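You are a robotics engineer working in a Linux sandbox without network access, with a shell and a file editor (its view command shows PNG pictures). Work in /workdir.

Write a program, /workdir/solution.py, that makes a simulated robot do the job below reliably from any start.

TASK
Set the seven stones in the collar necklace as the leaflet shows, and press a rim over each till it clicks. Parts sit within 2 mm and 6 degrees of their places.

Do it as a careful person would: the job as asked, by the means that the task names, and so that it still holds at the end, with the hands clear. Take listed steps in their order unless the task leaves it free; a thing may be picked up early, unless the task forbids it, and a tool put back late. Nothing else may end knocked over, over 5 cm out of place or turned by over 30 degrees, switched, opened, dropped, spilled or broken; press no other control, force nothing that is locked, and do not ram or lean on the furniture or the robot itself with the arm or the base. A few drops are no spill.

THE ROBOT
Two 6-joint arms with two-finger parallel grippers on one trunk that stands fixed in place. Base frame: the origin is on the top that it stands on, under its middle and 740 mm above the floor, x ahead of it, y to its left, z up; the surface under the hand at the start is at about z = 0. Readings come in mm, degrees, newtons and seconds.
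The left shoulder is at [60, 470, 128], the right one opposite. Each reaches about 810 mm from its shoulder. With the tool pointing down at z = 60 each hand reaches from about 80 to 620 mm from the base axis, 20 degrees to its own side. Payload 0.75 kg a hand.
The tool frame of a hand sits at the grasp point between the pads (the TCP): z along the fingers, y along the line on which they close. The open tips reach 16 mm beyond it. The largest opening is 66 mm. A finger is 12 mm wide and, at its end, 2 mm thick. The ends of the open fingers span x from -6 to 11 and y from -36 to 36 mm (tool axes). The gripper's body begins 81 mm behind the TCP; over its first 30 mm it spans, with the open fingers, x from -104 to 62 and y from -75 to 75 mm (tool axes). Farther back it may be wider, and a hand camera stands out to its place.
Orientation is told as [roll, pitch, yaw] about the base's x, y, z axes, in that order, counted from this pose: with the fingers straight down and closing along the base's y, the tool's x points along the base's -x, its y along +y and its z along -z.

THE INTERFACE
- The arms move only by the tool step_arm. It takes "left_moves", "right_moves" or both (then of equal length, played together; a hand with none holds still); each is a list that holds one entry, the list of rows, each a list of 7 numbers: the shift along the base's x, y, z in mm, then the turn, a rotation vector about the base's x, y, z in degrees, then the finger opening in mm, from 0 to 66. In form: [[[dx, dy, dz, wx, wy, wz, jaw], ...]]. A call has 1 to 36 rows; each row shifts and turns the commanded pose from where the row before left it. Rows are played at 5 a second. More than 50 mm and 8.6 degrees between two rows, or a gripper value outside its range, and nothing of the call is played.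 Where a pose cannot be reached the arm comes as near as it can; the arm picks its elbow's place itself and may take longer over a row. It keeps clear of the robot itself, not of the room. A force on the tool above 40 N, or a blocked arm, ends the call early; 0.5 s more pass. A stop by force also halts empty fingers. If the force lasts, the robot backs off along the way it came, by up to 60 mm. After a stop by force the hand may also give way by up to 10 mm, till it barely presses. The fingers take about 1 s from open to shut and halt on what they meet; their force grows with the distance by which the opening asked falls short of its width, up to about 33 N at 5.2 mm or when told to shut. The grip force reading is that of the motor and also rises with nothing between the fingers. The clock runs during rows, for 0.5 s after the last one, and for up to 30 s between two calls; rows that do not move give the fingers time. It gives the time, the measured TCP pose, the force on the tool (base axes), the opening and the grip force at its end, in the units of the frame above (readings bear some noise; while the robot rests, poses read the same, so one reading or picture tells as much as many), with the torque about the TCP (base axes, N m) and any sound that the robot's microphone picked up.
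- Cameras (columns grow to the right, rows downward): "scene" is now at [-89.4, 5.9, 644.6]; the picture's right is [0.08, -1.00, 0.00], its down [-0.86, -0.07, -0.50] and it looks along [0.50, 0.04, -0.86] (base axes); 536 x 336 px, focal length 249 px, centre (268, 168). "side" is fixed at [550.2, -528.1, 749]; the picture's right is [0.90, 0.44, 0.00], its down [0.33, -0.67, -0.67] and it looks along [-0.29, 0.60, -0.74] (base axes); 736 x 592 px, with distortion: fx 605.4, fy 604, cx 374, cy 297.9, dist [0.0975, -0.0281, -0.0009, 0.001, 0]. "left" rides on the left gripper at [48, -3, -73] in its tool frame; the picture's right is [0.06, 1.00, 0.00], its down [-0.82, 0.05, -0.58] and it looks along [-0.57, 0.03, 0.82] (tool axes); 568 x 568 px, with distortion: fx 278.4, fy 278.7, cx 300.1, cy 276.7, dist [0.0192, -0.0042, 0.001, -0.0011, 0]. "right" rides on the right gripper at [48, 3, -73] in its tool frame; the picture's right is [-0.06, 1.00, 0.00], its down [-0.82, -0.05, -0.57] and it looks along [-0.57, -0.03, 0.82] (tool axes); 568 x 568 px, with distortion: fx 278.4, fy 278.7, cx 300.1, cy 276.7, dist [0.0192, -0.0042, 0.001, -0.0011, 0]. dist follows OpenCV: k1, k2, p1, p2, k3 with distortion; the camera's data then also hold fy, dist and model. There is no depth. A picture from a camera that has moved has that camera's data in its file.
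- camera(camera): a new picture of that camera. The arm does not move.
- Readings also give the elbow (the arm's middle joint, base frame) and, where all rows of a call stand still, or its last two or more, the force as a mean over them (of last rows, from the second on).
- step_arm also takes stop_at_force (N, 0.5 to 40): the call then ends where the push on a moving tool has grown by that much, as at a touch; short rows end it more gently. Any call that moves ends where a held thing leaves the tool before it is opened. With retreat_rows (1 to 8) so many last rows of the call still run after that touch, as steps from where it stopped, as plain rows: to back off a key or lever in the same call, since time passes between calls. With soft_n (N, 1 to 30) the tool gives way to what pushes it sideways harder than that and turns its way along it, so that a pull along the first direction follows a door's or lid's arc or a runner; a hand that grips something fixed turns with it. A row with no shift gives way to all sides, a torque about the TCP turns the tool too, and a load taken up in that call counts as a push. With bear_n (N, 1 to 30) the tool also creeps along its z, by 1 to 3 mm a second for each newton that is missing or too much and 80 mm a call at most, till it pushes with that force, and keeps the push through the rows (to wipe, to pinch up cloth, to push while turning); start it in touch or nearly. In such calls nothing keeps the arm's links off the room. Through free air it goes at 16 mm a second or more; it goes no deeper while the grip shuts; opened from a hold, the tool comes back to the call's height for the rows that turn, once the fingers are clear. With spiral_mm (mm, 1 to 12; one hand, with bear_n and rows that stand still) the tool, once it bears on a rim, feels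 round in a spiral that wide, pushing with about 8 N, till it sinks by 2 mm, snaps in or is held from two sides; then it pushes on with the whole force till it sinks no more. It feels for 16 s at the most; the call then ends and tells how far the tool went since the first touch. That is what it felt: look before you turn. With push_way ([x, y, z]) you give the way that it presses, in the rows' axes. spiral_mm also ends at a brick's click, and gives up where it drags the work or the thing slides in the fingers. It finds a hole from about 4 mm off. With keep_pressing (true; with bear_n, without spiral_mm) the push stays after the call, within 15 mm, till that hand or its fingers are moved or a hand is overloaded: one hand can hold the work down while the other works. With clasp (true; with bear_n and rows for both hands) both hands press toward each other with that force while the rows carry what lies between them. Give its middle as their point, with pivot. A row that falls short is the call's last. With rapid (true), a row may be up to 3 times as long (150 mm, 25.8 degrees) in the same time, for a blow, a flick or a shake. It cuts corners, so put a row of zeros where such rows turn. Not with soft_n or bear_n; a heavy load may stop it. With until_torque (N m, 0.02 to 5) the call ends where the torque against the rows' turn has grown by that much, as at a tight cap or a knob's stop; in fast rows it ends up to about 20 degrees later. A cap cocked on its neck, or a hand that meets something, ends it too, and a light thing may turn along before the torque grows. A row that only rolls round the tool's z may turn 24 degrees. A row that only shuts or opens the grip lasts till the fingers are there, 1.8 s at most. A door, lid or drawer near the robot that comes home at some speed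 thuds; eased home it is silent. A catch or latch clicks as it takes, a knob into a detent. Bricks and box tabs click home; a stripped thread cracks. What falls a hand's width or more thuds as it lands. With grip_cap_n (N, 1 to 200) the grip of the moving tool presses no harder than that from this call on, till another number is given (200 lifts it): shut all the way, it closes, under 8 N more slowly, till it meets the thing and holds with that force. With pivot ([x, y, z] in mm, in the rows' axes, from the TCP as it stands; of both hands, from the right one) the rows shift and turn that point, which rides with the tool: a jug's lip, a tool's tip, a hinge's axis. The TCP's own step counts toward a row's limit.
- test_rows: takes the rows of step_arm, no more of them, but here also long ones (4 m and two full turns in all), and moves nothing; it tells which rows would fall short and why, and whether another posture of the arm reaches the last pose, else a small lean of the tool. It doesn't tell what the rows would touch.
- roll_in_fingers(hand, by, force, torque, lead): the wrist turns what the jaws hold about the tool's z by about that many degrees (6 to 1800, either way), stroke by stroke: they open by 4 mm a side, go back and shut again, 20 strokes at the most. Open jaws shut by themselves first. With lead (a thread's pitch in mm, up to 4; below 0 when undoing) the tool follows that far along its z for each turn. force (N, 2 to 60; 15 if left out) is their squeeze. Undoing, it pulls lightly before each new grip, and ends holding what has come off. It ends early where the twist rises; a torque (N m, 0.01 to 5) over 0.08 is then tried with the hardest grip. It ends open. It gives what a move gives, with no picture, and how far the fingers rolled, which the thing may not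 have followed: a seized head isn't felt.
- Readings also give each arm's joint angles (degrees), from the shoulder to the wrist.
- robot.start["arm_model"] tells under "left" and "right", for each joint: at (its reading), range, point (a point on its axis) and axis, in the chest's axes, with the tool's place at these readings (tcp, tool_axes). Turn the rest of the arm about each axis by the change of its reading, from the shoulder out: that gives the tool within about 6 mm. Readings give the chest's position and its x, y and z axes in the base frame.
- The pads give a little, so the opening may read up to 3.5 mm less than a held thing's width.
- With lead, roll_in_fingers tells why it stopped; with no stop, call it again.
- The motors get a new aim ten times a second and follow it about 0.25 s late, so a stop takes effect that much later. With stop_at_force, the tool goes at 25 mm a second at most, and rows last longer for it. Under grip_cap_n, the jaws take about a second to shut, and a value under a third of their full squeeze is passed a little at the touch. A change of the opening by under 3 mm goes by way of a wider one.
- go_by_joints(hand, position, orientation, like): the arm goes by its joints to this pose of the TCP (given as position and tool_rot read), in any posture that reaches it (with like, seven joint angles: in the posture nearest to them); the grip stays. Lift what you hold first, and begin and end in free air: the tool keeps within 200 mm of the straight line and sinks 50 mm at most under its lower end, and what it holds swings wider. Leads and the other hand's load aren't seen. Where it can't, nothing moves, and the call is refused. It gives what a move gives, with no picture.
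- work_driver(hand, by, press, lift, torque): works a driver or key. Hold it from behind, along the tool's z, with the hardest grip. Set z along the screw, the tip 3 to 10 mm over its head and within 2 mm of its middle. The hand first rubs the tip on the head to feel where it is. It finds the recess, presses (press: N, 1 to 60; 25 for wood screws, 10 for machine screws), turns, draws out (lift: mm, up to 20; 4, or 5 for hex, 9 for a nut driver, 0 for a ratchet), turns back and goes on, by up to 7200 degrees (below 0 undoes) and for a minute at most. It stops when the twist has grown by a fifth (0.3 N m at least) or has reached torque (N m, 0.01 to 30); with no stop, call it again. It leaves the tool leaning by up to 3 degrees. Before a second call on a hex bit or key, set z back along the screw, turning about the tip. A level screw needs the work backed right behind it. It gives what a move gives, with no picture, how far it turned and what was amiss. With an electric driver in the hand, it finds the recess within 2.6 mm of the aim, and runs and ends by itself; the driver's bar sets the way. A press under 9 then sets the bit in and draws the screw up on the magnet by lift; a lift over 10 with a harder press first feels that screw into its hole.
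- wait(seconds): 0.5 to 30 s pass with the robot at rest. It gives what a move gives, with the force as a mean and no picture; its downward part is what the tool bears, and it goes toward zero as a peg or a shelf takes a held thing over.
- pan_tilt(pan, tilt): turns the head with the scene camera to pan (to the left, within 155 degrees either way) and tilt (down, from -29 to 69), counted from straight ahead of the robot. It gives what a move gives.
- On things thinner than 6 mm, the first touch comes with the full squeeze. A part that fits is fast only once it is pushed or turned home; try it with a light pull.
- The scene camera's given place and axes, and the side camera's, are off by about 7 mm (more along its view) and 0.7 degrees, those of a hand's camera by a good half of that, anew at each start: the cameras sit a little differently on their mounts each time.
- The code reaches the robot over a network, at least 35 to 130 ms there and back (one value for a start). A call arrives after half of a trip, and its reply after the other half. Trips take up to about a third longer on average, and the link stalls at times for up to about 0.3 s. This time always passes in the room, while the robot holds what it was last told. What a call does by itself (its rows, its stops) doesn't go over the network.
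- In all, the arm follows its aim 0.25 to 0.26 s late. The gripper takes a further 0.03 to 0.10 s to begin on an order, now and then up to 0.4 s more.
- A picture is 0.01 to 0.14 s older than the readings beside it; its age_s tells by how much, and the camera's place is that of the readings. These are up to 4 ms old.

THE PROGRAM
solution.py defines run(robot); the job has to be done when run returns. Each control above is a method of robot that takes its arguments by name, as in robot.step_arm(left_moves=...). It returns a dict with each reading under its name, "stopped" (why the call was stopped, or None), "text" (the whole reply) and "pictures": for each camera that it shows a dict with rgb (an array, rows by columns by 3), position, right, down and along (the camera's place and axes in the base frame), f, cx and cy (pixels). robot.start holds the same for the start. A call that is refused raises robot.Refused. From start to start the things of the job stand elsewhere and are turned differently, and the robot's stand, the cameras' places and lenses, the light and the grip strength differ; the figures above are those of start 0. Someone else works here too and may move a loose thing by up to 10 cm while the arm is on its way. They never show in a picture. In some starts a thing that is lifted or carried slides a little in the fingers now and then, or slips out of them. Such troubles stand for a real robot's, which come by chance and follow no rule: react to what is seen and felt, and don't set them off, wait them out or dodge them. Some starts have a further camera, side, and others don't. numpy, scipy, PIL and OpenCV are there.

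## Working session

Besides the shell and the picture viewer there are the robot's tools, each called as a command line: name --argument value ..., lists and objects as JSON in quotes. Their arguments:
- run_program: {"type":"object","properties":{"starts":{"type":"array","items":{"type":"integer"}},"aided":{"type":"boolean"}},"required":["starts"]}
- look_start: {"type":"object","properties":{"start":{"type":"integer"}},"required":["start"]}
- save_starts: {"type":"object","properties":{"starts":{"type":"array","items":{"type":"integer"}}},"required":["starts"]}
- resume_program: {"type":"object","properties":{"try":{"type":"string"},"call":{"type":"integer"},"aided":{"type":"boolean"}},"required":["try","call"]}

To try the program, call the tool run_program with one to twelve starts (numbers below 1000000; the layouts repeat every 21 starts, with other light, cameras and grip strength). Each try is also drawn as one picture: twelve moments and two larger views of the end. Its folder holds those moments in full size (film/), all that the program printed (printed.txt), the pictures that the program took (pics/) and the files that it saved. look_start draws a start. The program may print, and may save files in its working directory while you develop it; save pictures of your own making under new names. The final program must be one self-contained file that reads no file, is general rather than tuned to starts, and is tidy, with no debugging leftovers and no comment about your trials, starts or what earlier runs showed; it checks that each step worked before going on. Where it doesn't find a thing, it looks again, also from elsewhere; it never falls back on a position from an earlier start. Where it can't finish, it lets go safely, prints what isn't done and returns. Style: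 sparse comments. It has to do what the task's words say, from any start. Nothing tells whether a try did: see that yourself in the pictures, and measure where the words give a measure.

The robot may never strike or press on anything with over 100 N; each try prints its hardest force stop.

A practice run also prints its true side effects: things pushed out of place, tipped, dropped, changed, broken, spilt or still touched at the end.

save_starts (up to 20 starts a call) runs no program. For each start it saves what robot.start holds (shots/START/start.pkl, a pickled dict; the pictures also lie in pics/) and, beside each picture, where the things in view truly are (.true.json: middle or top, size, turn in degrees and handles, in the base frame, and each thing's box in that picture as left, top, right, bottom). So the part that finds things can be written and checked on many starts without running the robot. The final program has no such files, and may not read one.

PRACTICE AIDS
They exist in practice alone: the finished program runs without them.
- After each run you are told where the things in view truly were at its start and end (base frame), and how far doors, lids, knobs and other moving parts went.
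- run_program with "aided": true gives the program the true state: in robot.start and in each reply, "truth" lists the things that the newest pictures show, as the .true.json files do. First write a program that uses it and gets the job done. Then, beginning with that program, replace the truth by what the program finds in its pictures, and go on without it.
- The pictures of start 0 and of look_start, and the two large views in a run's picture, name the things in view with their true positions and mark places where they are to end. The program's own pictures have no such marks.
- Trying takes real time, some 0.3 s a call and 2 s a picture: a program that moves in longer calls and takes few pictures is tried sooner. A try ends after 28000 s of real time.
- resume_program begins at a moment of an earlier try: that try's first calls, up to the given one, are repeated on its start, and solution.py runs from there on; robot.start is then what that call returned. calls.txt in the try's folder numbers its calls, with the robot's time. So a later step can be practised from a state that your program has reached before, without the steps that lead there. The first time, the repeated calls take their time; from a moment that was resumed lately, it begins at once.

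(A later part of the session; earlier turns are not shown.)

run_program --starts '[53,58,61,65,67,68,69,70,71,72,73,74]' --aided true

```text
start 53: the program ran to its end; ended at 707 s after 331 calls; force stops 0; side effects: none; picture: runs/017_start53/film.png
truly, at the start (base frame, mm): turquoise cabochon middle [298.0, 350.0, 6.0], turned 176.0 degrees; carnelian cabochon middle [390.0, 248.0, 22.0], turned 127.0 degrees; carnelian cabochon middle [390.0, 124.0, 22.0], turned 164.0 degrees; moonstone cabochon middle [300.0, 209.0, 22.0], turned -159.0 degrees; moonstone cabochon middle [300.0, 117.0, 22.0], turned -122.0 degrees; lapis cabochon middle [300.0, 163.0, 22.0], turned -85.0 degrees; lapis cabochon middle [300.0, 255.0, 22.0], turned -48.0 degrees; large bezel rim middle [390.0, -226.0, 20.0], turned 90.0 degrees; medium bezel rim middle [390.0, -164.0, 20.0], turned 90.0 degrees; medium bezel rim middle [390.0, -288.0, 20.0], turned 90.0 degrees; small bezel rim middle [300.0, -295.0, 20.0], turned 90.0 degrees; small bezel rim middle [300.0, -249.0, 20.0], turned 90.0 degrees; small bezel rim middle [300.0, -203.0, 20.0], turned 90.0 degrees; small bezel rim middle [300.0, -157.0, 20.0], turned 90.0 degrees; collar setting block middle [335.0, -20.0, 24.0], turned -90.0 degrees; green work board middle [375.0, -20.0, 8.0], turned -90.0 degrees
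truly, at the end (base frame, mm): turquoise cabochon middle [260.0, -21.0, 44.0], turned 177.0 degrees; carnelian cabochon middle [268.0, -58.0, 43.0], turned -160.0 degrees; carnelian cabochon middle [268.0, 15.0, 43.0], turned 155.0 degrees; moonstone cabochon middle [287.0, -83.0, 43.0], turned -81.0 degrees; moonstone cabochon middle [287.0, 41.0, 43.0], turned 178.0 degrees; lapis cabochon middle [312.0, 58.0, 43.0], turned -150.0 degrees; lapis cabochon middle [312.0, -100.0, 43.0], turned 49.0 degrees; large bezel rim middle [260.0, -21.0, 41.0], turned 76.0 degrees; medium bezel rim middle [268.0, 15.0, 41.0], turned 50.0 degrees; medium bezel rim middle [268.0, -58.0, 41.0], turned 100.0 degrees; small bezel rim middle [312.0, -100.0, 41.0], turned 157.0 degrees; small bezel rim middle [312.0, 58.0, 41.0], turned 8.0 degrees; small bezel rim middle [287.0, -84.0, 41.0], turned 137.0 degrees; small bezel rim middle [287.0, 41.0, 41.0], turned 43.0 degrees; purple cloth middle [377.0, -473.0, 0.0], its own corners [[249.0, -343.0, 1.0], [245.0, -592.0, 1.0], [497.0, -599.0, 1.0], [501.0, -350.0, 2.0]], 100% lying open; collar setting block middle [334.0, -21.0, 24.0], turned -90.0 degrees
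the turquoise is no longer where it was
All stones and rims are set.
END calls 331 pics 75 sim 707 real 989 cpu 26

start 58: the program ran to its end; ended at 572 s after 282 calls; force stops 0; side effects: none; picture: runs/017_start58/film.png
truly, at the start (base frame, mm): turquoise cabochon middle [199.0, 217.0, 14.0], turned -116.0 degrees; carnelian cabochon middle [340.0, 248.0, 22.0], turned 127.0 degrees; carnelian cabochon middle [340.0, 124.0, 22.0], turned 164.0 degrees; moonstone cabochon middle [250.0, 209.0, 22.0], turned -159.0 degrees; moonstone cabochon middle [250.0, 117.0, 22.0], turned -122.0 degrees; lapis cabochon middle [250.0, 163.0, 22.0], turned -85.0 degrees; lapis cabochon middle [250.0, 255.0, 22.0], turned -48.0 degrees; large bezel rim middle [340.0, -226.0, 20.0], turned 90.0 degrees; medium bezel rim middle [340.0, -164.0, 20.0], turned 90.0 degrees; medium bezel rim middle [340.0, -288.0, 20.0], turned 90.0 degrees; small bezel rim middle [250.0, -295.0, 20.0], turned 90.0 degrees; small bezel rim middle [250.0, -249.0, 20.0], turned 90.0 degrees; small bezel rim middle [250.0, -203.0, 20.0], turned 90.0 degrees; small bezel rim middle [250.0, -157.0, 20.0], turned 90.0 degrees; collar setting block middle [285.0, -20.0, 24.0], turned -90.0 degrees; green work board middle [325.0, -20.0, 8.0], turned -90.0 degrees
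truly, at the end (base frame, mm): turquoise cabochon middle [210.0, -23.0, 44.0], turned -130.0 degrees; carnelian cabochon middle [218.0, -58.0, 43.0], turned 168.0 degrees; carnelian cabochon middle [218.0, 14.0, 43.0], turned 156.0 degrees; moonstone cabochon middle [237.0, -84.0, 43.0], turned -97.0 degrees; moonstone cabochon middle [237.0, 40.0, 43.0], turned 176.0 degrees; lapis cabochon middle [261.0, 57.0, 43.0], turned -151.0 degrees; lapis cabochon middle [262.0, -100.0, 43.0], turned 49.0 degrees; large bezel rim middle [210.0, -22.0, 41.0], turned 76.0 degrees; medium bezel rim middle [218.0, 14.0, 41.0], turned 50.0 degrees; medium bezel rim middle [218.0, -58.0, 41.0], turned 101.0 degrees; small bezel rim middle [262.0, -101.0, 41.0], turned 157.0 degrees; small bezel rim middle [261.0, 57.0, 41.0], turned 9.0 degrees; small bezel rim middle [237.0, -84.0, 41.0], turned 137.0 degrees; small bezel rim middle [237.0, 40.0, 41.0], turned 59.0 degrees; purple cloth middle [327.0, -474.0, 0.0], its own corners [[199.0, -343.0, 1.0], [194.0, -592.0, 1.0], [447.0, -599.0, 1.0], [451.0, -350.0, 2.0]], 100% lying open; collar setting block middle [284.0, -22.0, 24.0], turned -90.0 degrees
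All stones and rims are set.
END calls 282 pics 69 sim 572 real 784 cpu 22

start 61: the program ran to its end; ended at 644 s after 294 calls; force stops 0; side effects: none; picture: runs/017_start61/film.png
truly, at the start (base frame, mm): turquoise cabochon middle [210.0, 147.0, 6.0], turned -40.0 degrees; carnelian cabochon middle [390.0, 248.0, 22.0], turned 127.0 degrees; carnelian cabochon middle [390.0, 124.0, 22.0], turned 164.0 degrees; moonstone cabochon middle [300.0, 209.0, 22.0], turned -159.0 degrees; moonstone cabochon middle [300.0, 117.0, 22.0], turned -122.0 degrees; lapis cabochon middle [300.0, 163.0, 22.0], turned -85.0 degrees; lapis cabochon middle [300.0, 255.0, 22.0], turned -48.0 degrees; large bezel rim middle [390.0, -226.0, 20.0], turned 90.0 degrees; medium bezel rim middle [390.0, -164.0, 20.0], turned 90.0 degrees; medium bezel rim middle [390.0, -288.0, 20.0], turned 90.0 degrees; small bezel rim middle [300.0, -295.0, 20.0], turned 90.0 degrees; small bezel rim middle [300.0, -249.0, 20.0], turned 90.0 degrees; small bezel rim middle [300.0, -203.0, 20.0], turned 90.0 degrees; small bezel rim middle [300.0, -157.0, 20.0], turned 90.0 degrees; collar setting block middle [335.0, -20.0, 24.0], turned -90.0 degrees; green work board middle [375.0, -20.0, 8.0], turned -90.0 degrees
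truly, at the end (base frame, mm): turquoise cabochon middle [260.0, -20.0, 44.0], turned -115.0 degrees; carnelian cabochon middle [269.0, -57.0, 43.0], turned -163.0 degrees; carnelian cabochon middle [269.0, 16.0, 43.0], turned 155.0 degrees; moonstone cabochon middle [288.0, -83.0, 43.0], turned -82.0 degrees; moonstone cabochon middle [288.0, 42.0, 43.0], turned 176.0 degrees; lapis cabochon middle [313.0, 59.0, 43.0], turned -151.0 degrees; lapis cabochon middle [313.0, -99.0, 43.0], turned 48.0 degrees; large bezel rim middle [261.0, -20.0, 41.0], turned 76.0 degrees; medium bezel rim middle [269.0, 16.0, 41.0], turned 51.0 degrees; medium bezel rim middle [269.0, -56.0, 41.0], turned 100.0 degrees; small bezel rim middle [313.0, -99.0, 41.0], turned 156.0 degrees; small bezel rim middle [312.0, 59.0, 41.0], turned 8.0 degrees; small bezel rim middle [288.0, -83.0, 41.0], turned 136.0 degrees; small bezel rim middle [288.0, 42.0, 41.0], turned 42.0 degrees; purple cloth middle [377.0, -473.0, 0.0], its own corners [[249.0, -343.0, 1.0], [245.0, -592.0, 1.0], [497.0, -599.0, 1.0], [501.0, -350.0, 2.0]], 100% lying open; collar setting block middle [335.0, -20.0, 24.0], turned -90.0 degrees
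All stones and rims are set.
END calls 294 pics 72 sim 644 real 869 cpu 24

start 65: the program ran to its end; ended at 702 s after 335 calls; force stops 0; side effects: none; picture: runs/017_start65/film.png
truly, at the start (base frame, mm): turquoise cabochon middle [244.0, 299.0, 6.0], turned 165.0 degrees; carnelian cabochon middle [390.0, 248.0, 22.0], turned 127.0 degrees; carnelian cabochon middle [390.0, 124.0, 22.0], turned 164.0 degrees; moonstone cabochon middle [300.0, 209.0, 22.0], turned -159.0 degrees; moonstone cabochon middle [300.0, 117.0, 22.0], turned -122.0 degrees; lapis cabochon middle [300.0, 163.0, 22.0], turned -85.0 degrees; lapis cabochon middle [300.0, 255.0, 22.0], turned -48.0 degrees; large bezel rim middle [390.0, -226.0, 20.0], turned 90.0 degrees; medium bezel rim middle [390.0, -164.0, 20.0], turned 90.0 degrees; medium bezel rim middle [390.0, -288.0, 20.0], turned 90.0 degrees; small bezel rim middle [300.0, -295.0, 20.0], turned 90.0 degrees; small bezel rim middle [300.0, -249.0, 20.0], turned 90.0 degrees; small bezel rim middle [300.0, -203.0, 20.0], turned 90.0 degrees; small bezel rim middle [300.0, -157.0, 20.0], turned 90.0 degrees; collar setting block middle [335.0, -20.0, 24.0], turned -90.0 degrees; green work board middle [375.0, -20.0, 8.0], turned -90.0 degrees
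truly, at the end (base frame, mm): turquoise cabochon middle [260.0, -21.0, 44.0], turned 148.0 degrees; carnelian cabochon middle [269.0, -57.0, 43.0], turned -91.0 degrees; carnelian cabochon middle [269.0, 15.0, 43.0], turned 155.0 degrees; moonstone cabochon middle [287.0, -83.0, 43.0], turned -98.0 degrees; moonstone cabochon middle [287.0, 41.0, 43.0], turned 178.0 degrees; lapis cabochon middle [312.0, 57.0, 43.0], turned -149.0 degrees; lapis cabochon middle [313.0, -100.0, 43.0], turned 49.0 degrees; large bezel rim middle [261.0, -21.0, 41.0], turned 76.0 degrees; medium bezel rim middle [269.0, 15.0, 41.0], turned 51.0 degrees; medium bezel rim middle [269.0, -58.0, 41.0], turned 100.0 degrees; small bezel rim middle [313.0, -100.0, 41.0], turned 157.0 degrees; small bezel rim middle [312.0, 58.0, 41.0], turned 10.0 degrees; small bezel rim middle [288.0, -84.0, 41.0], turned 137.0 degrees; small bezel rim middle [287.0, 41.0, 41.0], turned 58.0 degrees; purple cloth middle [377.0, -474.0, 0.0], its own corners [[249.0, -343.0, 1.0], [244.0, -592.0, 1.0], [497.0, -599.0, 1.0], [501.0, -350.0, 2.0]], 100% lying open; collar setting block middle [335.0, -21.0, 24.0], turned -90.0 degrees
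the carnelian does not sit in its place
All stones and rims are set.
END calls 335 pics 80 sim 702 real 950 cpu 26

start 67: the program ran to its end; ended at 623 s after 299 calls; force stops 0; side effects: none; picture: runs/017_start67/film.png
truly, at the start (base frame, mm): turquoise cabochon middle [488.0, 200.0, 14.0], turned -33.0 degrees; carnelian cabochon middle [390.0, 248.0, 22.0], turned 127.0 degrees; carnelian cabochon middle [390.0, 124.0, 22.0], turned 164.0 degrees; moonstone cabochon middle [300.0, 209.0, 22.0], turned -159.0 degrees; moonstone cabochon middle [300.0, 117.0, 22.0], turned -122.0 degrees; lapis cabochon middle [300.0, 163.0, 22.0], turned -85.0 degrees; lapis cabochon middle [300.0, 255.0, 22.0], turned -48.0 degrees; large bezel rim middle [390.0, -226.0, 20.0], turned 90.0 degrees; medium bezel rim middle [390.0, -164.0, 20.0], turned 90.0 degrees; medium bezel rim middle [390.0, -288.0, 20.0], turned 90.0 degrees; small bezel rim middle [300.0, -295.0, 20.0], turned 90.0 degrees; small bezel rim middle [300.0, -249.0, 20.0], turned 90.0 degrees; small bezel rim middle [300.0, -203.0, 20.0], turned 90.0 degrees; small bezel rim middle [300.0, -157.0, 20.0], turned 90.0 degrees; collar setting block middle [335.0, -20.0, 24.0], turned -90.0 degrees; green work board middle [375.0, -20.0, 8.0], turned -90.0 degrees
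truly, at the end (base frame, mm): turquoise cabochon middle [260.0, -22.0, 44.0], turned -33.0 degrees; carnelian cabochon middle [268.0, -58.0, 43.0], turned -163.0 degrees; carnelian cabochon middle [268.0, 14.0, 43.0], turned 155.0 degrees; moonstone cabochon middle [287.0, -84.0, 43.0], turned -82.0 degrees; moonstone cabochon middle [287.0, 40.0, 43.0], turned 177.0 degrees; lapis cabochon middle [311.0, 57.0, 43.0], turned -151.0 degrees; lapis cabochon middle [312.0, -101.0, 43.0], turned 49.0 degrees; large bezel rim middle [260.0, -22.0, 41.0], turned 75.0 degrees; medium bezel rim middle [268.0, 14.0, 41.0], turned 51.0 degrees; medium bezel rim middle [268.0, -58.0, 41.0], turned 102.0 degrees; small bezel rim middle [312.0, -101.0, 41.0], turned 157.0 degrees; small bezel rim middle [311.0, 57.0, 41.0], turned 9.0 degrees; small bezel rim middle [287.0, -84.0, 41.0], turned 137.0 degrees; small bezel rim middle [286.0, 40.0, 41.0], turned 59.0 degrees; purple cloth middle [377.0, -474.0, 0.0], its own corners [[249.0, -343.0, 1.0], [244.0, -592.0, 1.0], [497.0, -599.0, 1.0], [501.0, -350.0, 2.0]], 100% lying open; collar setting block middle [334.0, -22.0, 24.0], turned -90.0 degrees
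All stones and rims are set.
END calls 299 pics 71 sim 623 real 855 cpu 23

start 68: the program ran to its end; ended at 609 s after 284 calls; force stops 0; side effects: none; picture: runs/017_start68/film.png
truly, at the start (base frame, mm): turquoise cabochon middle [155.0, 108.0, 6.0], turned -80.0 degrees; carnelian cabochon middle [340.0, 298.0, 22.0], turned 127.0 degrees; carnelian cabochon middle [340.0, 174.0, 22.0], turned 164.0 degrees; moonstone cabochon middle [250.0, 259.0, 22.0], turned -159.0 degrees; moonstone cabochon middle [250.0, 167.0, 22.0], turned -122.0 degrees; lapis cabochon middle [250.0, 213.0, 22.0], turned -85.0 degrees; lapis cabochon middle [250.0, 305.0, 22.0], turned -48.0 degrees; large bezel rim middle [340.0, -176.0, 20.0], turned 90.0 degrees; medium bezel rim middle [340.0, -114.0, 20.0], turned 90.0 degrees; medium bezel rim middle [340.0, -238.0, 20.0], turned 90.0 degrees; small bezel rim middle [250.0, -245.0, 20.0], turned 90.0 degrees; small bezel rim middle [250.0, -199.0, 20.0], turned 90.0 degrees; small bezel rim middle [250.0, -153.0, 20.0], turned 90.0 degrees; small bezel rim middle [250.0, -107.0, 20.0], turned 90.0 degrees; collar setting block middle [285.0, 30.0, 24.0], turned -90.0 degrees; green work board middle [325.0, 30.0, 8.0], turned -90.0 degrees
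truly, at the end (base frame, mm): turquoise cabochon middle [211.0, 29.0, 44.0], turned -140.0 degrees; carnelian cabochon middle [219.0, -7.0, 43.0], turned 169.0 degrees; carnelian cabochon middle [219.0, 65.0, 43.0], turned 155.0 degrees; moonstone cabochon middle [238.0, -33.0, 43.0], turned -112.0 degrees; moonstone cabochon middle [238.0, 91.0, 43.0], turned 177.0 degrees; lapis cabochon middle [262.0, 108.0, 43.0], turned -151.0 degrees; lapis cabochon middle [263.0, -50.0, 43.0], turned 18.0 degrees; large bezel rim middle [211.0, 29.0, 41.0], turned 75.0 degrees; medium bezel rim middle [219.0, 65.0, 41.0], turned 51.0 degrees; medium bezel rim middle [219.0, -8.0, 41.0], turned 101.0 degrees; small bezel rim middle [263.0, -50.0, 41.0], turned 156.0 degrees; small bezel rim middle [262.0, 108.0, 41.0], turned 9.0 degrees; small bezel rim middle [238.0, -34.0, 41.0], turned 137.0 degrees; small bezel rim middle [238.0, 91.0, 41.0], turned 42.0 degrees; purple cloth middle [327.0, -424.0, 0.0], its own corners [[199.0, -293.0, 1.0], [194.0, -542.0, 1.0], [447.0, -549.0, 1.0], [451.0, -300.0, 2.0]], 100% lying open; collar setting block middle [285.0, 29.0, 24.0], turned -90.0 degrees
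All stones and rims are set.
END calls 284 pics 69 sim 609 real 831 cpu 22

start 69: the program ran to its end; ended at 620 s after 295 calls; force stops 0; side effects: none; picture: runs/017_start69/film.png
truly, at the start (base frame, mm): turquoise cabochon middle [398.0, 365.0, 6.0], turned -17.0 degrees; carnelian cabochon middle [390.0, 298.0, 22.0], turned 127.0 degrees; carnelian cabochon middle [390.0, 174.0, 22.0], turned 164.0 degrees; moonstone cabochon middle [300.0, 259.0, 22.0], turned -159.0 degrees; moonstone cabochon middle [300.0, 167.0, 22.0], turned -122.0 degrees; lapis cabochon middle [300.0, 213.0, 22.0], turned -85.0 degrees; lapis cabochon middle [300.0, 305.0, 22.0], turned -48.0 degrees; large bezel rim middle [390.0, -176.0, 20.0], turned 90.0 degrees; medium bezel rim middle [390.0, -114.0, 20.0], turned 90.0 degrees; medium bezel rim middle [390.0, -238.0, 20.0], turned 90.0 degrees; small bezel rim middle [300.0, -245.0, 20.0], turned 90.0 degrees; small bezel rim middle [300.0, -199.0, 20.0], turned 90.0 degrees; small bezel rim middle [300.0, -153.0, 20.0], turned 90.0 degrees; small bezel rim middle [300.0, -107.0, 20.0], turned 90.0 degrees; collar setting block middle [335.0, 30.0, 24.0], turned -90.0 degrees; green work board middle [375.0, 30.0, 8.0], turned -90.0 degrees
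truly, at the end (base frame, mm): turquoise cabochon middle [261.0, 30.0, 44.0], turned -16.0 degrees; carnelian cabochon middle [269.0, -6.0, 43.0], turned 168.0 degrees; carnelian cabochon middle [269.0, 66.0, 43.0], turned 155.0 degrees; moonstone cabochon middle [287.0, -32.0, 43.0], turned -113.0 degrees; moonstone cabochon middle [287.0, 92.0, 43.0], turned 177.0 degrees; lapis cabochon middle [312.0, 109.0, 43.0], turned -152.0 degrees; lapis cabochon middle [313.0, -49.0, 43.0], turned 18.0 degrees; large bezel rim middle [261.0, 30.0, 41.0], turned 75.0 degrees; medium bezel rim middle [269.0, 66.0, 41.0], turned 35.0 degrees; medium bezel rim middle [269.0, -7.0, 41.0], turned 100.0 degrees; small bezel rim middle [312.0, -49.0, 41.0], turned 157.0 degrees; small bezel rim middle [312.0, 109.0, 41.0], turned 9.0 degrees; small bezel rim middle [287.0, -33.0, 41.0], turned 137.0 degrees; small bezel rim middle [287.0, 92.0, 41.0], turned 44.0 degrees; purple cloth middle [377.0, -424.0, 0.0], its own corners [[249.0, -293.0, 1.0], [244.0, -542.0, 1.0], [497.0, -549.0, 1.0], [501.0, -300.0, 2.0]], 100% lying open; collar setting block middle [335.0, 30.0, 24.0], turned -90.0 degrees
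All stones and rims are set.
END calls 295 pics 70 sim 620 real 838 cpu 23

start 70: the program ran to its end; ended at 939 s after 493 calls; force stops 0; side effects: none; picture: runs/017_start70/film.png
truly, at the start (base frame, mm): turquoise cabochon middle [202.0, 117.0, 6.0], turned -94.0 degrees; carnelian cabochon middle [390.0, 248.0, 22.0], turned 127.0 degrees; carnelian cabochon middle [390.0, 124.0, 22.0], turned 164.0 degrees; moonstone cabochon middle [300.0, 209.0, 22.0], turned -159.0 degrees; moonstone cabochon middle [300.0, 117.0, 22.0], turned -122.0 degrees; lapis cabochon middle [300.0, 163.0, 22.0], turned -85.0 degrees; lapis cabochon middle [300.0, 255.0, 22.0], turned -48.0 degrees; large bezel rim middle [390.0, -226.0, 20.0], turned 90.0 degrees; medium bezel rim middle [390.0, -164.0, 20.0], turned 90.0 degrees; medium bezel rim middle [390.0, -288.0, 20.0], turned 90.0 degrees; small bezel rim middle [300.0, -295.0, 20.0], turned 90.0 degrees; small bezel rim middle [300.0, -249.0, 20.0], turned 90.0 degrees; small bezel rim middle [300.0, -203.0, 20.0], turned 90.0 degrees; small bezel rim middle [300.0, -157.0, 20.0], turned 90.0 degrees; collar setting block middle [335.0, -20.0, 24.0], turned -90.0 degrees; green work board middle [375.0, -20.0, 8.0], turned -90.0 degrees
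truly, at the end (base frame, mm): turquoise cabochon middle [261.0, -19.0, 44.0], turned 112.0 degrees; carnelian cabochon middle [270.0, -57.0, 43.0], turned -160.0 degrees; carnelian cabochon middle [269.0, 16.0, 43.0], turned 151.0 degrees; moonstone cabochon middle [288.0, -83.0, 43.0], turned -81.0 degrees; moonstone cabochon middle [288.0, 42.0, 43.0], turned 177.0 degrees; lapis cabochon middle [313.0, 59.0, 43.0], turned -151.0 degrees; lapis cabochon middle [313.0, -99.0, 43.0], turned 50.0 degrees; large bezel rim middle [318.0, -2.0, 36.0], turned -59.0 degrees; medium bezel rim middle [390.0, -164.0, 20.0], turned 90.0 degrees; medium bezel rim middle [390.0, -288.0, 20.0], turned 90.0 degrees; small bezel rim middle [300.0, -295.0, 20.0], turned 90.0 degrees; small bezel rim middle [300.0, -249.0, 20.0], turned 90.0 degrees; small bezel rim middle [300.0, -203.0, 20.0], turned 90.0 degrees; small bezel rim middle [300.0, -157.0, 20.0], turned 90.0 degrees; purple cloth middle [377.0, -473.0, 0.0], its own corners [[249.0, -343.0, 1.0], [245.0, -592.0, 1.0], [497.0, -599.0, 1.0], [501.0, -350.0, 2.0]], 100% lying open; collar setting block middle [335.0, -20.0, 24.0], turned -90.0 degrees
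the turquoise slipped out of the fingers
the large rim did not click
the large rim did not click
the large rim did not click
the large rim did not click
the large rim did not click
the large rim did not click
the large rim did not click
the large rim did not click
the large rim did not click
the large rim did not click
the large rim did not click
the large rim did not click
the large rim for cup 4 cannot be found or set
Not done (cups counted from the left): large rim at cup 4, medium rim at cup 3, medium rim at cup 5, small rim at cup 2, small rim at cup 6, small rim at cup 1, small rim at cup 7
END calls 493 pics 111 sim 939 real 1430 cpu 33

start 71: the program ran to its end; ended at 583 s after 274 calls; force stops 0; side effects: none; picture: runs/017_start71/film.png
truly, at the start (base frame, mm): turquoise cabochon middle [183.0, 345.0, 6.0], turned -138.0 degrees; carnelian cabochon middle [340.0, 298.0, 22.0], turned 127.0 degrees; carnelian cabochon middle [340.0, 174.0, 22.0], turned 164.0 degrees; moonstone cabochon middle [250.0, 259.0, 22.0], turned -159.0 degrees; moonstone cabochon middle [250.0, 167.0, 22.0], turned -122.0 degrees; lapis cabochon middle [250.0, 213.0, 22.0], turned -85.0 degrees; lapis cabochon middle [250.0, 305.0, 22.0], turned -48.0 degrees; large bezel rim middle [340.0, -176.0, 20.0], turned 90.0 degrees; medium bezel rim middle [340.0, -114.0, 20.0], turned 90.0 degrees; medium bezel rim middle [340.0, -238.0, 20.0], turned 90.0 degrees; small bezel rim middle [250.0, -245.0, 20.0], turned 90.0 degrees; small bezel rim middle [250.0, -199.0, 20.0], turned 90.0 degrees; small bezel rim middle [250.0, -153.0, 20.0], turned 90.0 degrees; small bezel rim middle [250.0, -107.0, 20.0], turned 90.0 degrees; purple cloth middle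 [327.0, -424.0, 0.0], its own corners [[199.0, -293.0, 1.0], [194.0, -542.0, 1.0], [447.0, -549.0, 1.0], [451.0, -300.0, 2.0]], 100% lying open; collar setting block middle [285.0, 30.0, 24.0], turned -90.0 degrees
truly, at the end (base frame, mm): turquoise cabochon middle [211.0, 28.0, 44.0], turned -153.0 degrees; carnelian cabochon middle [219.0, -8.0, 43.0], turned 167.0 degrees; carnelian cabochon middle [219.0, 64.0, 43.0], turned 155.0 degrees; moonstone cabochon middle [238.0, -34.0, 43.0], turned -112.0 degrees; moonstone cabochon middle [237.0, 90.0, 43.0], turned 177.0 degrees; lapis cabochon middle [262.0, 107.0, 43.0], turned -147.0 degrees; lapis cabochon middle [263.0, -51.0, 43.0], turned 18.0 degrees; large bezel rim middle [211.0, 28.0, 41.0], turned 76.0 degrees; medium bezel rim middle [218.0, 64.0, 41.0], turned 51.0 degrees; medium bezel rim middle [219.0, -8.0, 41.0], turned 101.0 degrees; small bezel rim middle [263.0, -50.0, 41.0], turned 157.0 degrees; small bezel rim middle [262.0, 107.0, 41.0], turned 10.0 degrees; small bezel rim middle [238.0, -34.0, 41.0], turned 137.0 degrees; small bezel rim middle [237.0, 91.0, 41.0], turned 44.0 degrees; purple cloth middle [327.0, -424.0, 0.0], its own corners [[199.0, -293.0, 1.0], [194.0, -542.0, 1.0], [447.0, -549.0, 1.0], [451.0, -300.0, 2.0]], 100% lying open; collar setting block middle [285.0, 29.0, 24.0], turned -90.0 degrees
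All stones and rims are set.
END calls 274 pics 70 sim 583 real 829 cpu 22

start 72: the program ran to its end; ended at 697 s after 328 calls; force stops 0; side effects: none; picture: runs/017_start72/film.png
truly, at the start (base frame, mm): turquoise cabochon middle [225.0, 241.0, 12.0], turned 0.0 degrees; carnelian cabochon middle [390.0, 248.0, 22.0], turned 127.0 degrees; carnelian cabochon middle [390.0, 124.0, 22.0], turned 164.0 degrees; moonstone cabochon middle [300.0, 209.0, 22.0], turned -159.0 degrees; moonstone cabochon middle [300.0, 117.0, 22.0], turned -122.0 degrees; lapis cabochon middle [300.0, 163.0, 22.0], turned -85.0 degrees; lapis cabochon middle [300.0, 255.0, 22.0], turned -48.0 degrees; large bezel rim middle [390.0, -226.0, 20.0], turned 90.0 degrees; medium bezel rim middle [390.0, -164.0, 20.0], turned 90.0 degrees; medium bezel rim middle [390.0, -288.0, 20.0], turned 90.0 degrees; small bezel rim middle [300.0, -295.0, 20.0], turned 90.0 degrees; small bezel rim middle [300.0, -249.0, 20.0], turned 90.0 degrees; small bezel rim middle [300.0, -203.0, 20.0], turned 90.0 degrees; small bezel rim middle [300.0, -157.0, 20.0], turned 90.0 degrees; collar setting block middle [335.0, -20.0, 24.0], turned -90.0 degrees; green work board middle [375.0, -20.0, 8.0], turned -90.0 degrees
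truly, at the end (base frame, mm): turquoise cabochon middle [261.0, -20.0, 44.0], turned -105.0 degrees; carnelian cabochon middle [269.0, -56.0, 43.0], turned -178.0 degrees; carnelian cabochon middle [269.0, 16.0, 43.0], turned 154.0 degrees; moonstone cabochon middle [287.0, -82.0, 43.0], turned -82.0 degrees; moonstone cabochon middle [288.0, 42.0, 43.0], turned 177.0 degrees; lapis cabochon middle [313.0, 59.0, 43.0], turned -151.0 degrees; lapis cabochon middle [312.0, -99.0, 43.0], turned 32.0 degrees; large bezel rim middle [261.0, -20.0, 41.0], turned 75.0 degrees; medium bezel rim middle [269.0, 16.0, 41.0], turned 50.0 degrees; medium bezel rim middle [269.0, -56.0, 41.0], turned 101.0 degrees; small bezel rim middle [312.0, -99.0, 41.0], turned 156.0 degrees; small bezel rim middle [313.0, 59.0, 41.0], turned 9.0 degrees; small bezel rim middle [288.0, -82.0, 41.0], turned 136.0 degrees; small bezel rim middle [288.0, 42.0, 41.0], turned 42.0 degrees; purple cloth middle [377.0, -473.0, 0.0], its own corners [[249.0, -343.0, 1.0], [245.0, -592.0, 1.0], [497.0, -599.0, 1.0], [501.0, -350.0, 2.0]], 100% lying open; collar setting block middle [335.0, -20.0, 24.0], turned -90.0 degrees
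All stones and rims are set.
END calls 328 pics 76 sim 697 real 965 cpu 25

start 73: the program ran to its end; ended at 3357 s after 1094 calls; force stops 0; side effects: none; picture: runs/017_start73/film.png
truly, at the start (base frame, mm): turquoise cabochon middle [338.0, 425.0, 6.0], turned 159.0 degrees; carnelian cabochon middle [340.0, 348.0, 22.0], turned 127.0 degrees; carnelian cabochon middle [340.0, 224.0, 22.0], turned 164.0 degrees; moonstone cabochon middle [250.0, 309.0, 22.0], turned -159.0 degrees; moonstone cabochon middle [250.0, 217.0, 22.0], turned -122.0 degrees; lapis cabochon middle [250.0, 263.0, 22.0], turned -85.0 degrees; lapis cabochon middle [250.0, 355.0, 22.0], turned -48.0 degrees; large bezel rim middle [340.0, -126.0, 20.0], turned 90.0 degrees; medium bezel rim middle [340.0, -64.0, 20.0], turned 90.0 degrees; medium bezel rim middle [340.0, -188.0, 20.0], turned 90.0 degrees; small bezel rim middle [250.0, -195.0, 20.0], turned 90.0 degrees; small bezel rim middle [250.0, -149.0, 20.0], turned 90.0 degrees; small bezel rim middle [250.0, -103.0, 20.0], turned 90.0 degrees; small bezel rim middle [250.0, -57.0, 20.0], turned 90.0 degrees; collar setting block middle [285.0, 80.0, 24.0], turned -90.0 degrees; green work board middle [325.0, 80.0, 8.0], turned -90.0 degrees
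truly, at the end (base frame, mm): turquoise cabochon middle [210.0, 78.0, 44.0], turned 159.0 degrees; carnelian cabochon middle [219.0, 42.0, 43.0], turned 169.0 degrees; carnelian cabochon middle [218.0, 114.0, 43.0], turned 155.0 degrees; moonstone cabochon middle [238.0, 16.0, 43.0], turned -112.0 degrees; moonstone cabochon middle [237.0, 140.0, 43.0], turned 177.0 degrees; lapis cabochon middle [262.0, 157.0, 43.0], turned -150.0 degrees; lapis cabochon middle [263.0, 0.0, 43.0], turned 20.0 degrees; large bezel rim middle [211.0, 78.0, 41.0], turned -104.0 degrees; medium bezel rim middle [219.0, 115.0, 41.0], turned -128.0 degrees; medium bezel rim middle [219.0, 42.0, 41.0], turned 101.0 degrees; small bezel rim middle [262.0, 157.0, 41.0], turned -156.0 degrees; small bezel rim middle [84.0, 57.0, 4.0], turned 14.0 degrees; small bezel rim middle [238.0, 16.0, 41.0], turned 136.0 degrees; small bezel rim middle [237.0, 141.0, 41.0], turned -106.0 degrees; purple cloth middle [327.0, -373.0, 0.0], its own corners [[199.0, -243.0, 1.0], [195.0, -492.0, 1.0], [447.0, -499.0, 1.0], [451.0, -250.0, 2.0]], 100% lying open; collar setting block middle [285.0, 79.0, 24.0], turned -90.0 degrees
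the small rim is no longer where it was
the fingers did not close on a small rim
the fingers did not close on a small rim
the fingers did not close on a small rim
the fingers did not close on a small rim
the fingers did not close on a small rim
the fingers did not close on a small rim
the fingers did not close on a small rim
the fingers did not close on a small rim
the fingers did not close on a small rim
the fingers did not close on a small rim
the fingers did not close on a small rim
the fingers did not close on a small rim
the small rim is no longer where it was
the fingers did not close on a small rim
the fingers did not close on a small rim
the small rim for cup 7 cannot be found or set
Not done (cups counted from the left): small rim at cup 7
END calls 1094 pics 337 sim 3357 real 3775 cpu 312

start 74: the program ran to its end; ended at 679 s after 314 calls; force stops 0; side effects: none; picture: runs/017_start74/film.png
truly, at the start (base frame, mm): turquoise cabochon middle [298.0, 350.0, 6.0], turned 176.0 degrees; carnelian cabochon middle [390.0, 248.0, 22.0], turned 127.0 degrees; carnelian cabochon middle [390.0, 124.0, 22.0], turned 164.0 degrees; moonstone cabochon middle [300.0, 209.0, 22.0], turned -159.0 degrees; moonstone cabochon middle [300.0, 117.0, 22.0], turned -122.0 degrees; lapis cabochon middle [300.0, 163.0, 22.0], turned -85.0 degrees; lapis cabochon middle [300.0, 255.0, 22.0], turned -48.0 degrees; large bezel rim middle [390.0, -226.0, 20.0], turned 90.0 degrees; medium bezel rim middle [390.0, -164.0, 20.0], turned 90.0 degrees; medium bezel rim middle [390.0, -288.0, 20.0], turned 90.0 degrees; small bezel rim middle [300.0, -295.0, 20.0], turned 90.0 degrees; small bezel rim middle [300.0, -249.0, 20.0], turned 90.0 degrees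; small bezel rim middle [300.0, -203.0, 20.0], turned 90.0 degrees; small bezel rim middle [300.0, -157.0, 20.0], turned 90.0 degrees; collar setting block middle [335.0, -20.0, 24.0], turned -90.0 degrees; green work board middle [375.0, -20.0, 8.0], turned -90.0 degrees
truly, at the end (base frame, mm): turquoise cabochon middle [261.0, -20.0, 44.0], turned 176.0 degrees; carnelian cabochon middle [269.0, -57.0, 43.0], turned -163.0 degrees; carnelian cabochon middle [269.0, 16.0, 43.0], turned 154.0 degrees; moonstone cabochon middle [288.0, -83.0, 43.0], turned -81.0 degrees; moonstone cabochon middle [288.0, 42.0, 43.0], turned 177.0 degrees; lapis cabochon middle [312.0, 58.0, 43.0], turned -150.0 degrees; lapis cabochon middle [313.0, -99.0, 43.0], turned 50.0 degrees; large bezel rim middle [261.0, -20.0, 41.0], turned 77.0 degrees; medium bezel rim middle [269.0, 16.0, 41.0], turned 51.0 degrees; medium bezel rim middle [269.0, -57.0, 41.0], turned 100.0 degrees; small bezel rim middle [313.0, -99.0, 41.0], turned 157.0 degrees; small bezel rim middle [313.0, 59.0, 41.0], turned 11.0 degrees; small bezel rim middle [288.0, -83.0, 41.0], turned 137.0 degrees; small bezel rim middle [288.0, 42.0, 41.0], turned 43.0 degrees; purple cloth middle [377.0, -474.0, 0.0], its own corners [[249.0, -343.0, 1.0], [244.0, -592.0, 1.0], [497.0, -599.0, 1.0], [501.0, -350.0, 2.0]], 100% lying open; collar setting block middle [335.0, -20.0, 24.0], turned -90.0 degrees
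All stones and rims are set.
END calls 314 pics 73 sim 679 real 939 cpu 23
```

```bash
cd /workdir; grep -B12 -A22 "slipped" runs/017_start70/dev.txt | cut -c1-230; echo; grep -B8 -A8 -m1 "no longer" runs/017_start73/dev.txt | cut -c1-230
```

```text
  survey () [0, 0, 0, 0, 0, 0, 0] [('moonst', -35, 229, 16, 0), ('moonst', -35, 137, 16, 0), ('lapis', -35, 275, 16, 0), ('lapis', -35, 183, 16, 0), ('turquo', -133, 137, 0, 0), ('small ', -35, -275, 16, 0), ('small ', -35, -229, 
  truth unknown []
26 t=47 PICK left turquoise [-132.91  137.28    0.  ] 
    27 move l go d=171.8 miss [-0.95 -0.57 -0.45] F [1.2, -4.4, -0.9] reach 381 
  28 look l  tips [-126.85  140.96   25.01] yaw -60 lean [ 0.03 -0.23] corr [ 6.97  3.47 -0.16] 532 0.64 blk [-0.03  0.16 -0.03] op 38.9
    29 move l go d=8.8 miss [1.75 0.13 0.38] F [-0.2, 1.4, -3.9] reach 382 
  30 look l  tips [-130.77  137.58   20.02] yaw -60 lean [-0.04 -0.24] corr [ 0.12 -0.22 -0.39] 506 0.60 blk [-0.02  0.21 -0.03] op 38.9
    31 move l go d=17.9 miss [ 1.86 -0.02  0.55] F [2.0, -4.8, -0.1] reach 382 
    32 move l nudge d=2.1 miss [ 0.39 -0.46  0.78] F [1.8, -4.6, -0.6] reach 382 
  hold turquoise [-132.45  136.84    0.  ] tilt 0 offset [0.85 0.   2.68] op 28.3 truth-model [-0.55  0.16  0.  ] tilt 0
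33 t=62 INSERT left 3 [-74.02   0.26  37.8 ]
   TEXT 34 stopped in row 13 (left hand): the held thing left the tool; the commanded pose is now the measured one
PRINT the turquoise slipped out of the fingers
34 t=65 RECOVER left 3 
  release at None tips [-98.07  58.05  55.16]
    36 move l go d=44.7 miss [ 1.33 -1.85 18.81] F [1.8, -2.4, -2.1] reach 466 
    37 move l go d=21.2 miss [ 0.6  -1.   12.87] F [-0.8, 3.2, -3.4] reach 468 
  38 look l  tips [-96.29  55.65 152.88] yaw -76 lean [ 0.63 -1.39] corr [ 0.4  -1.46  0.18] 794 0.86 blk [-0.01 -0.29 -0.01] op 66.0
  survey () [0, 0, 0, 0, 0, 0, 0] [('moonst', -35, 137, 16, 0), ('turquo', -176, 73, 0, 0), ('moonst', -35, 229, 16, 0), ('lapis', -35, 275, 16, 0), ('lapis', -35, 183, 16, 0), ('small ', -35, -275, 16, 0), ('small ', -35, -229, 1
  truth unknown [('turquo', -174, 74, 0, 180)]
38 t=72 PICK left turquoise [-176.24   72.59    0.  ] 
    39 move l go d=151.2 miss [1.07 1.53 8.86] F [-0.4, 1.5, -2.6] reach 430 
  40 look l  tips [-175.21   73.61   33.92] yaw -45 lean [ 1.46 -0.04] corr [ 0.33 -0.83 -0.41] 404 0.61 blk [ 0.12 -0.1  -0.06] op 38.9
    41 move l go d=15.4 miss [1.27 0.71 7.2 ] F [2.0, -2.0, -0.1] reach 432 
  42 look l  tips [-168.06   72.63   26.82] yaw -45 lean [ 1.3  -0.18] corr [ 0.08  0.02 -0.03] 389 0.61 blk [ 0.18 -0.09 -0.1 ] op 38.9
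    43 move l go d=24.7 miss [-0.63  2.05  4.39] F [-0.7, -5.6, -0.5] reach 432 
    44 move l nudge d=5.3 miss [0.46 0.08 4.59] F [0.8, -3.1, -1.5] reach 432 
    45 move l nudge d=4.6 miss [ 0.94 -0.35  4.29] F [0.2, 1.9, -0.2] reach 432 
    46 move l go d=4.4 miss [-1.08  0.88  1.69] F [-0.8, 3.6, -2.5] reach 432 
    47 move l nudge d=2.2 miss [0.66 0.01 1.38] F [0.2, -1.4, -1.5] reach 432 
    48 move l nudge d=1.5 miss [1.1  1.04 1.09] F [1.4, 0.3, -2.1] reach 432 
  hold turquoise [-169.6    72.07    0.  ] tilt 0 offset [0.67 0.   2.98] op 28.6 truth-model [-2.4   3.93  0.  ] tilt 179
49 t=94 INSERT left 3 [-73.82   0.04  37.8 ]
    50 move l go d=132.7 miss [-0.28 -0.45 -2.94] F [1.4, -2.9, -0.1] reach 531 
  51 look l  tips [-73.51  -0.03  57.87] yaw -90 lean [-1.06  0.27] corr [ 0.15  0.85 -0.17] 282 0.68 blk [ 0.2  -0.11 -0.07] op 28.6

    252 move r go d=183.1 miss [-0.65 -0.01 -0.06] F [1.3, 4.1, -0.6] reach 485 
  253 look r  tips [-142.12  -82.     10.41] yaw 0 lean [-0.03 -0.31] corr [ 1.   -1.94 -1.38] 111 0.36 blk [-0.11 -1.96  0.31] op 25.0
    254 move r nudge d=9.9 miss [-0.32  0.08  2.29] F [-0.2, -5.7, -2.2] reach 481 contact
  release at [-143.98  -84.4     1.5 ] tips [-142.96  -84.36    3.16]
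255 t=551 PICK left small rim [-143.98  -84.4     0.  ] 
    256 move r go d=274.2 miss [-0.81  0.69  1.33] F [-1.9, -2.4, -2.3] reach 306 
    257 move l go d=405.6 miss [-0.22  0.37 -0.21] F [-1.0, 5.7, -2.4] reach 470 
  258 look l  tips [-142.76  -84.55   26.04] yaw -0 lean [ 0.07 -0.  ] corr [0.14 0.02 0.72] 134 0.77 blk [ 0.01 -1.44  0.29] op 35.1
PRINT the small rim is no longer where it was
258 t=562 RECOVER left 0 
    259 move l go d=74.0 miss [-0.89 -1.34 -3.7 ] F [0.9, -6.7, -1.3] reach 470 
    260 move l go d=43.7 miss [ 0.2  -1.   -1.21] F [1.8, -9.5, 2.5] reach 471 
  261 look l  tips [-142.68  -86.55  139.27] yaw 0 lean [ 0.13 -0.03] corr [0.01 0.41 0.66] 464 0.98 blk [-0.24 -1.08  0.18] op 66.0
  survey () [1, 2, 2, 2, 2, 2, 1] [('small ', -35, -275, 16, 0)]
  truth unknown [('small ', -201, -23, 0, 0)]
    262 move l go d=380.3 miss [1.   0.24 0.84] F [1.5, -0.3, 2.4] reach 182 
    263 move r go d=84.3 miss [-0.86 -0.15 -2.87] F [-0.5, -0.3, -4.3] reach 385 
```

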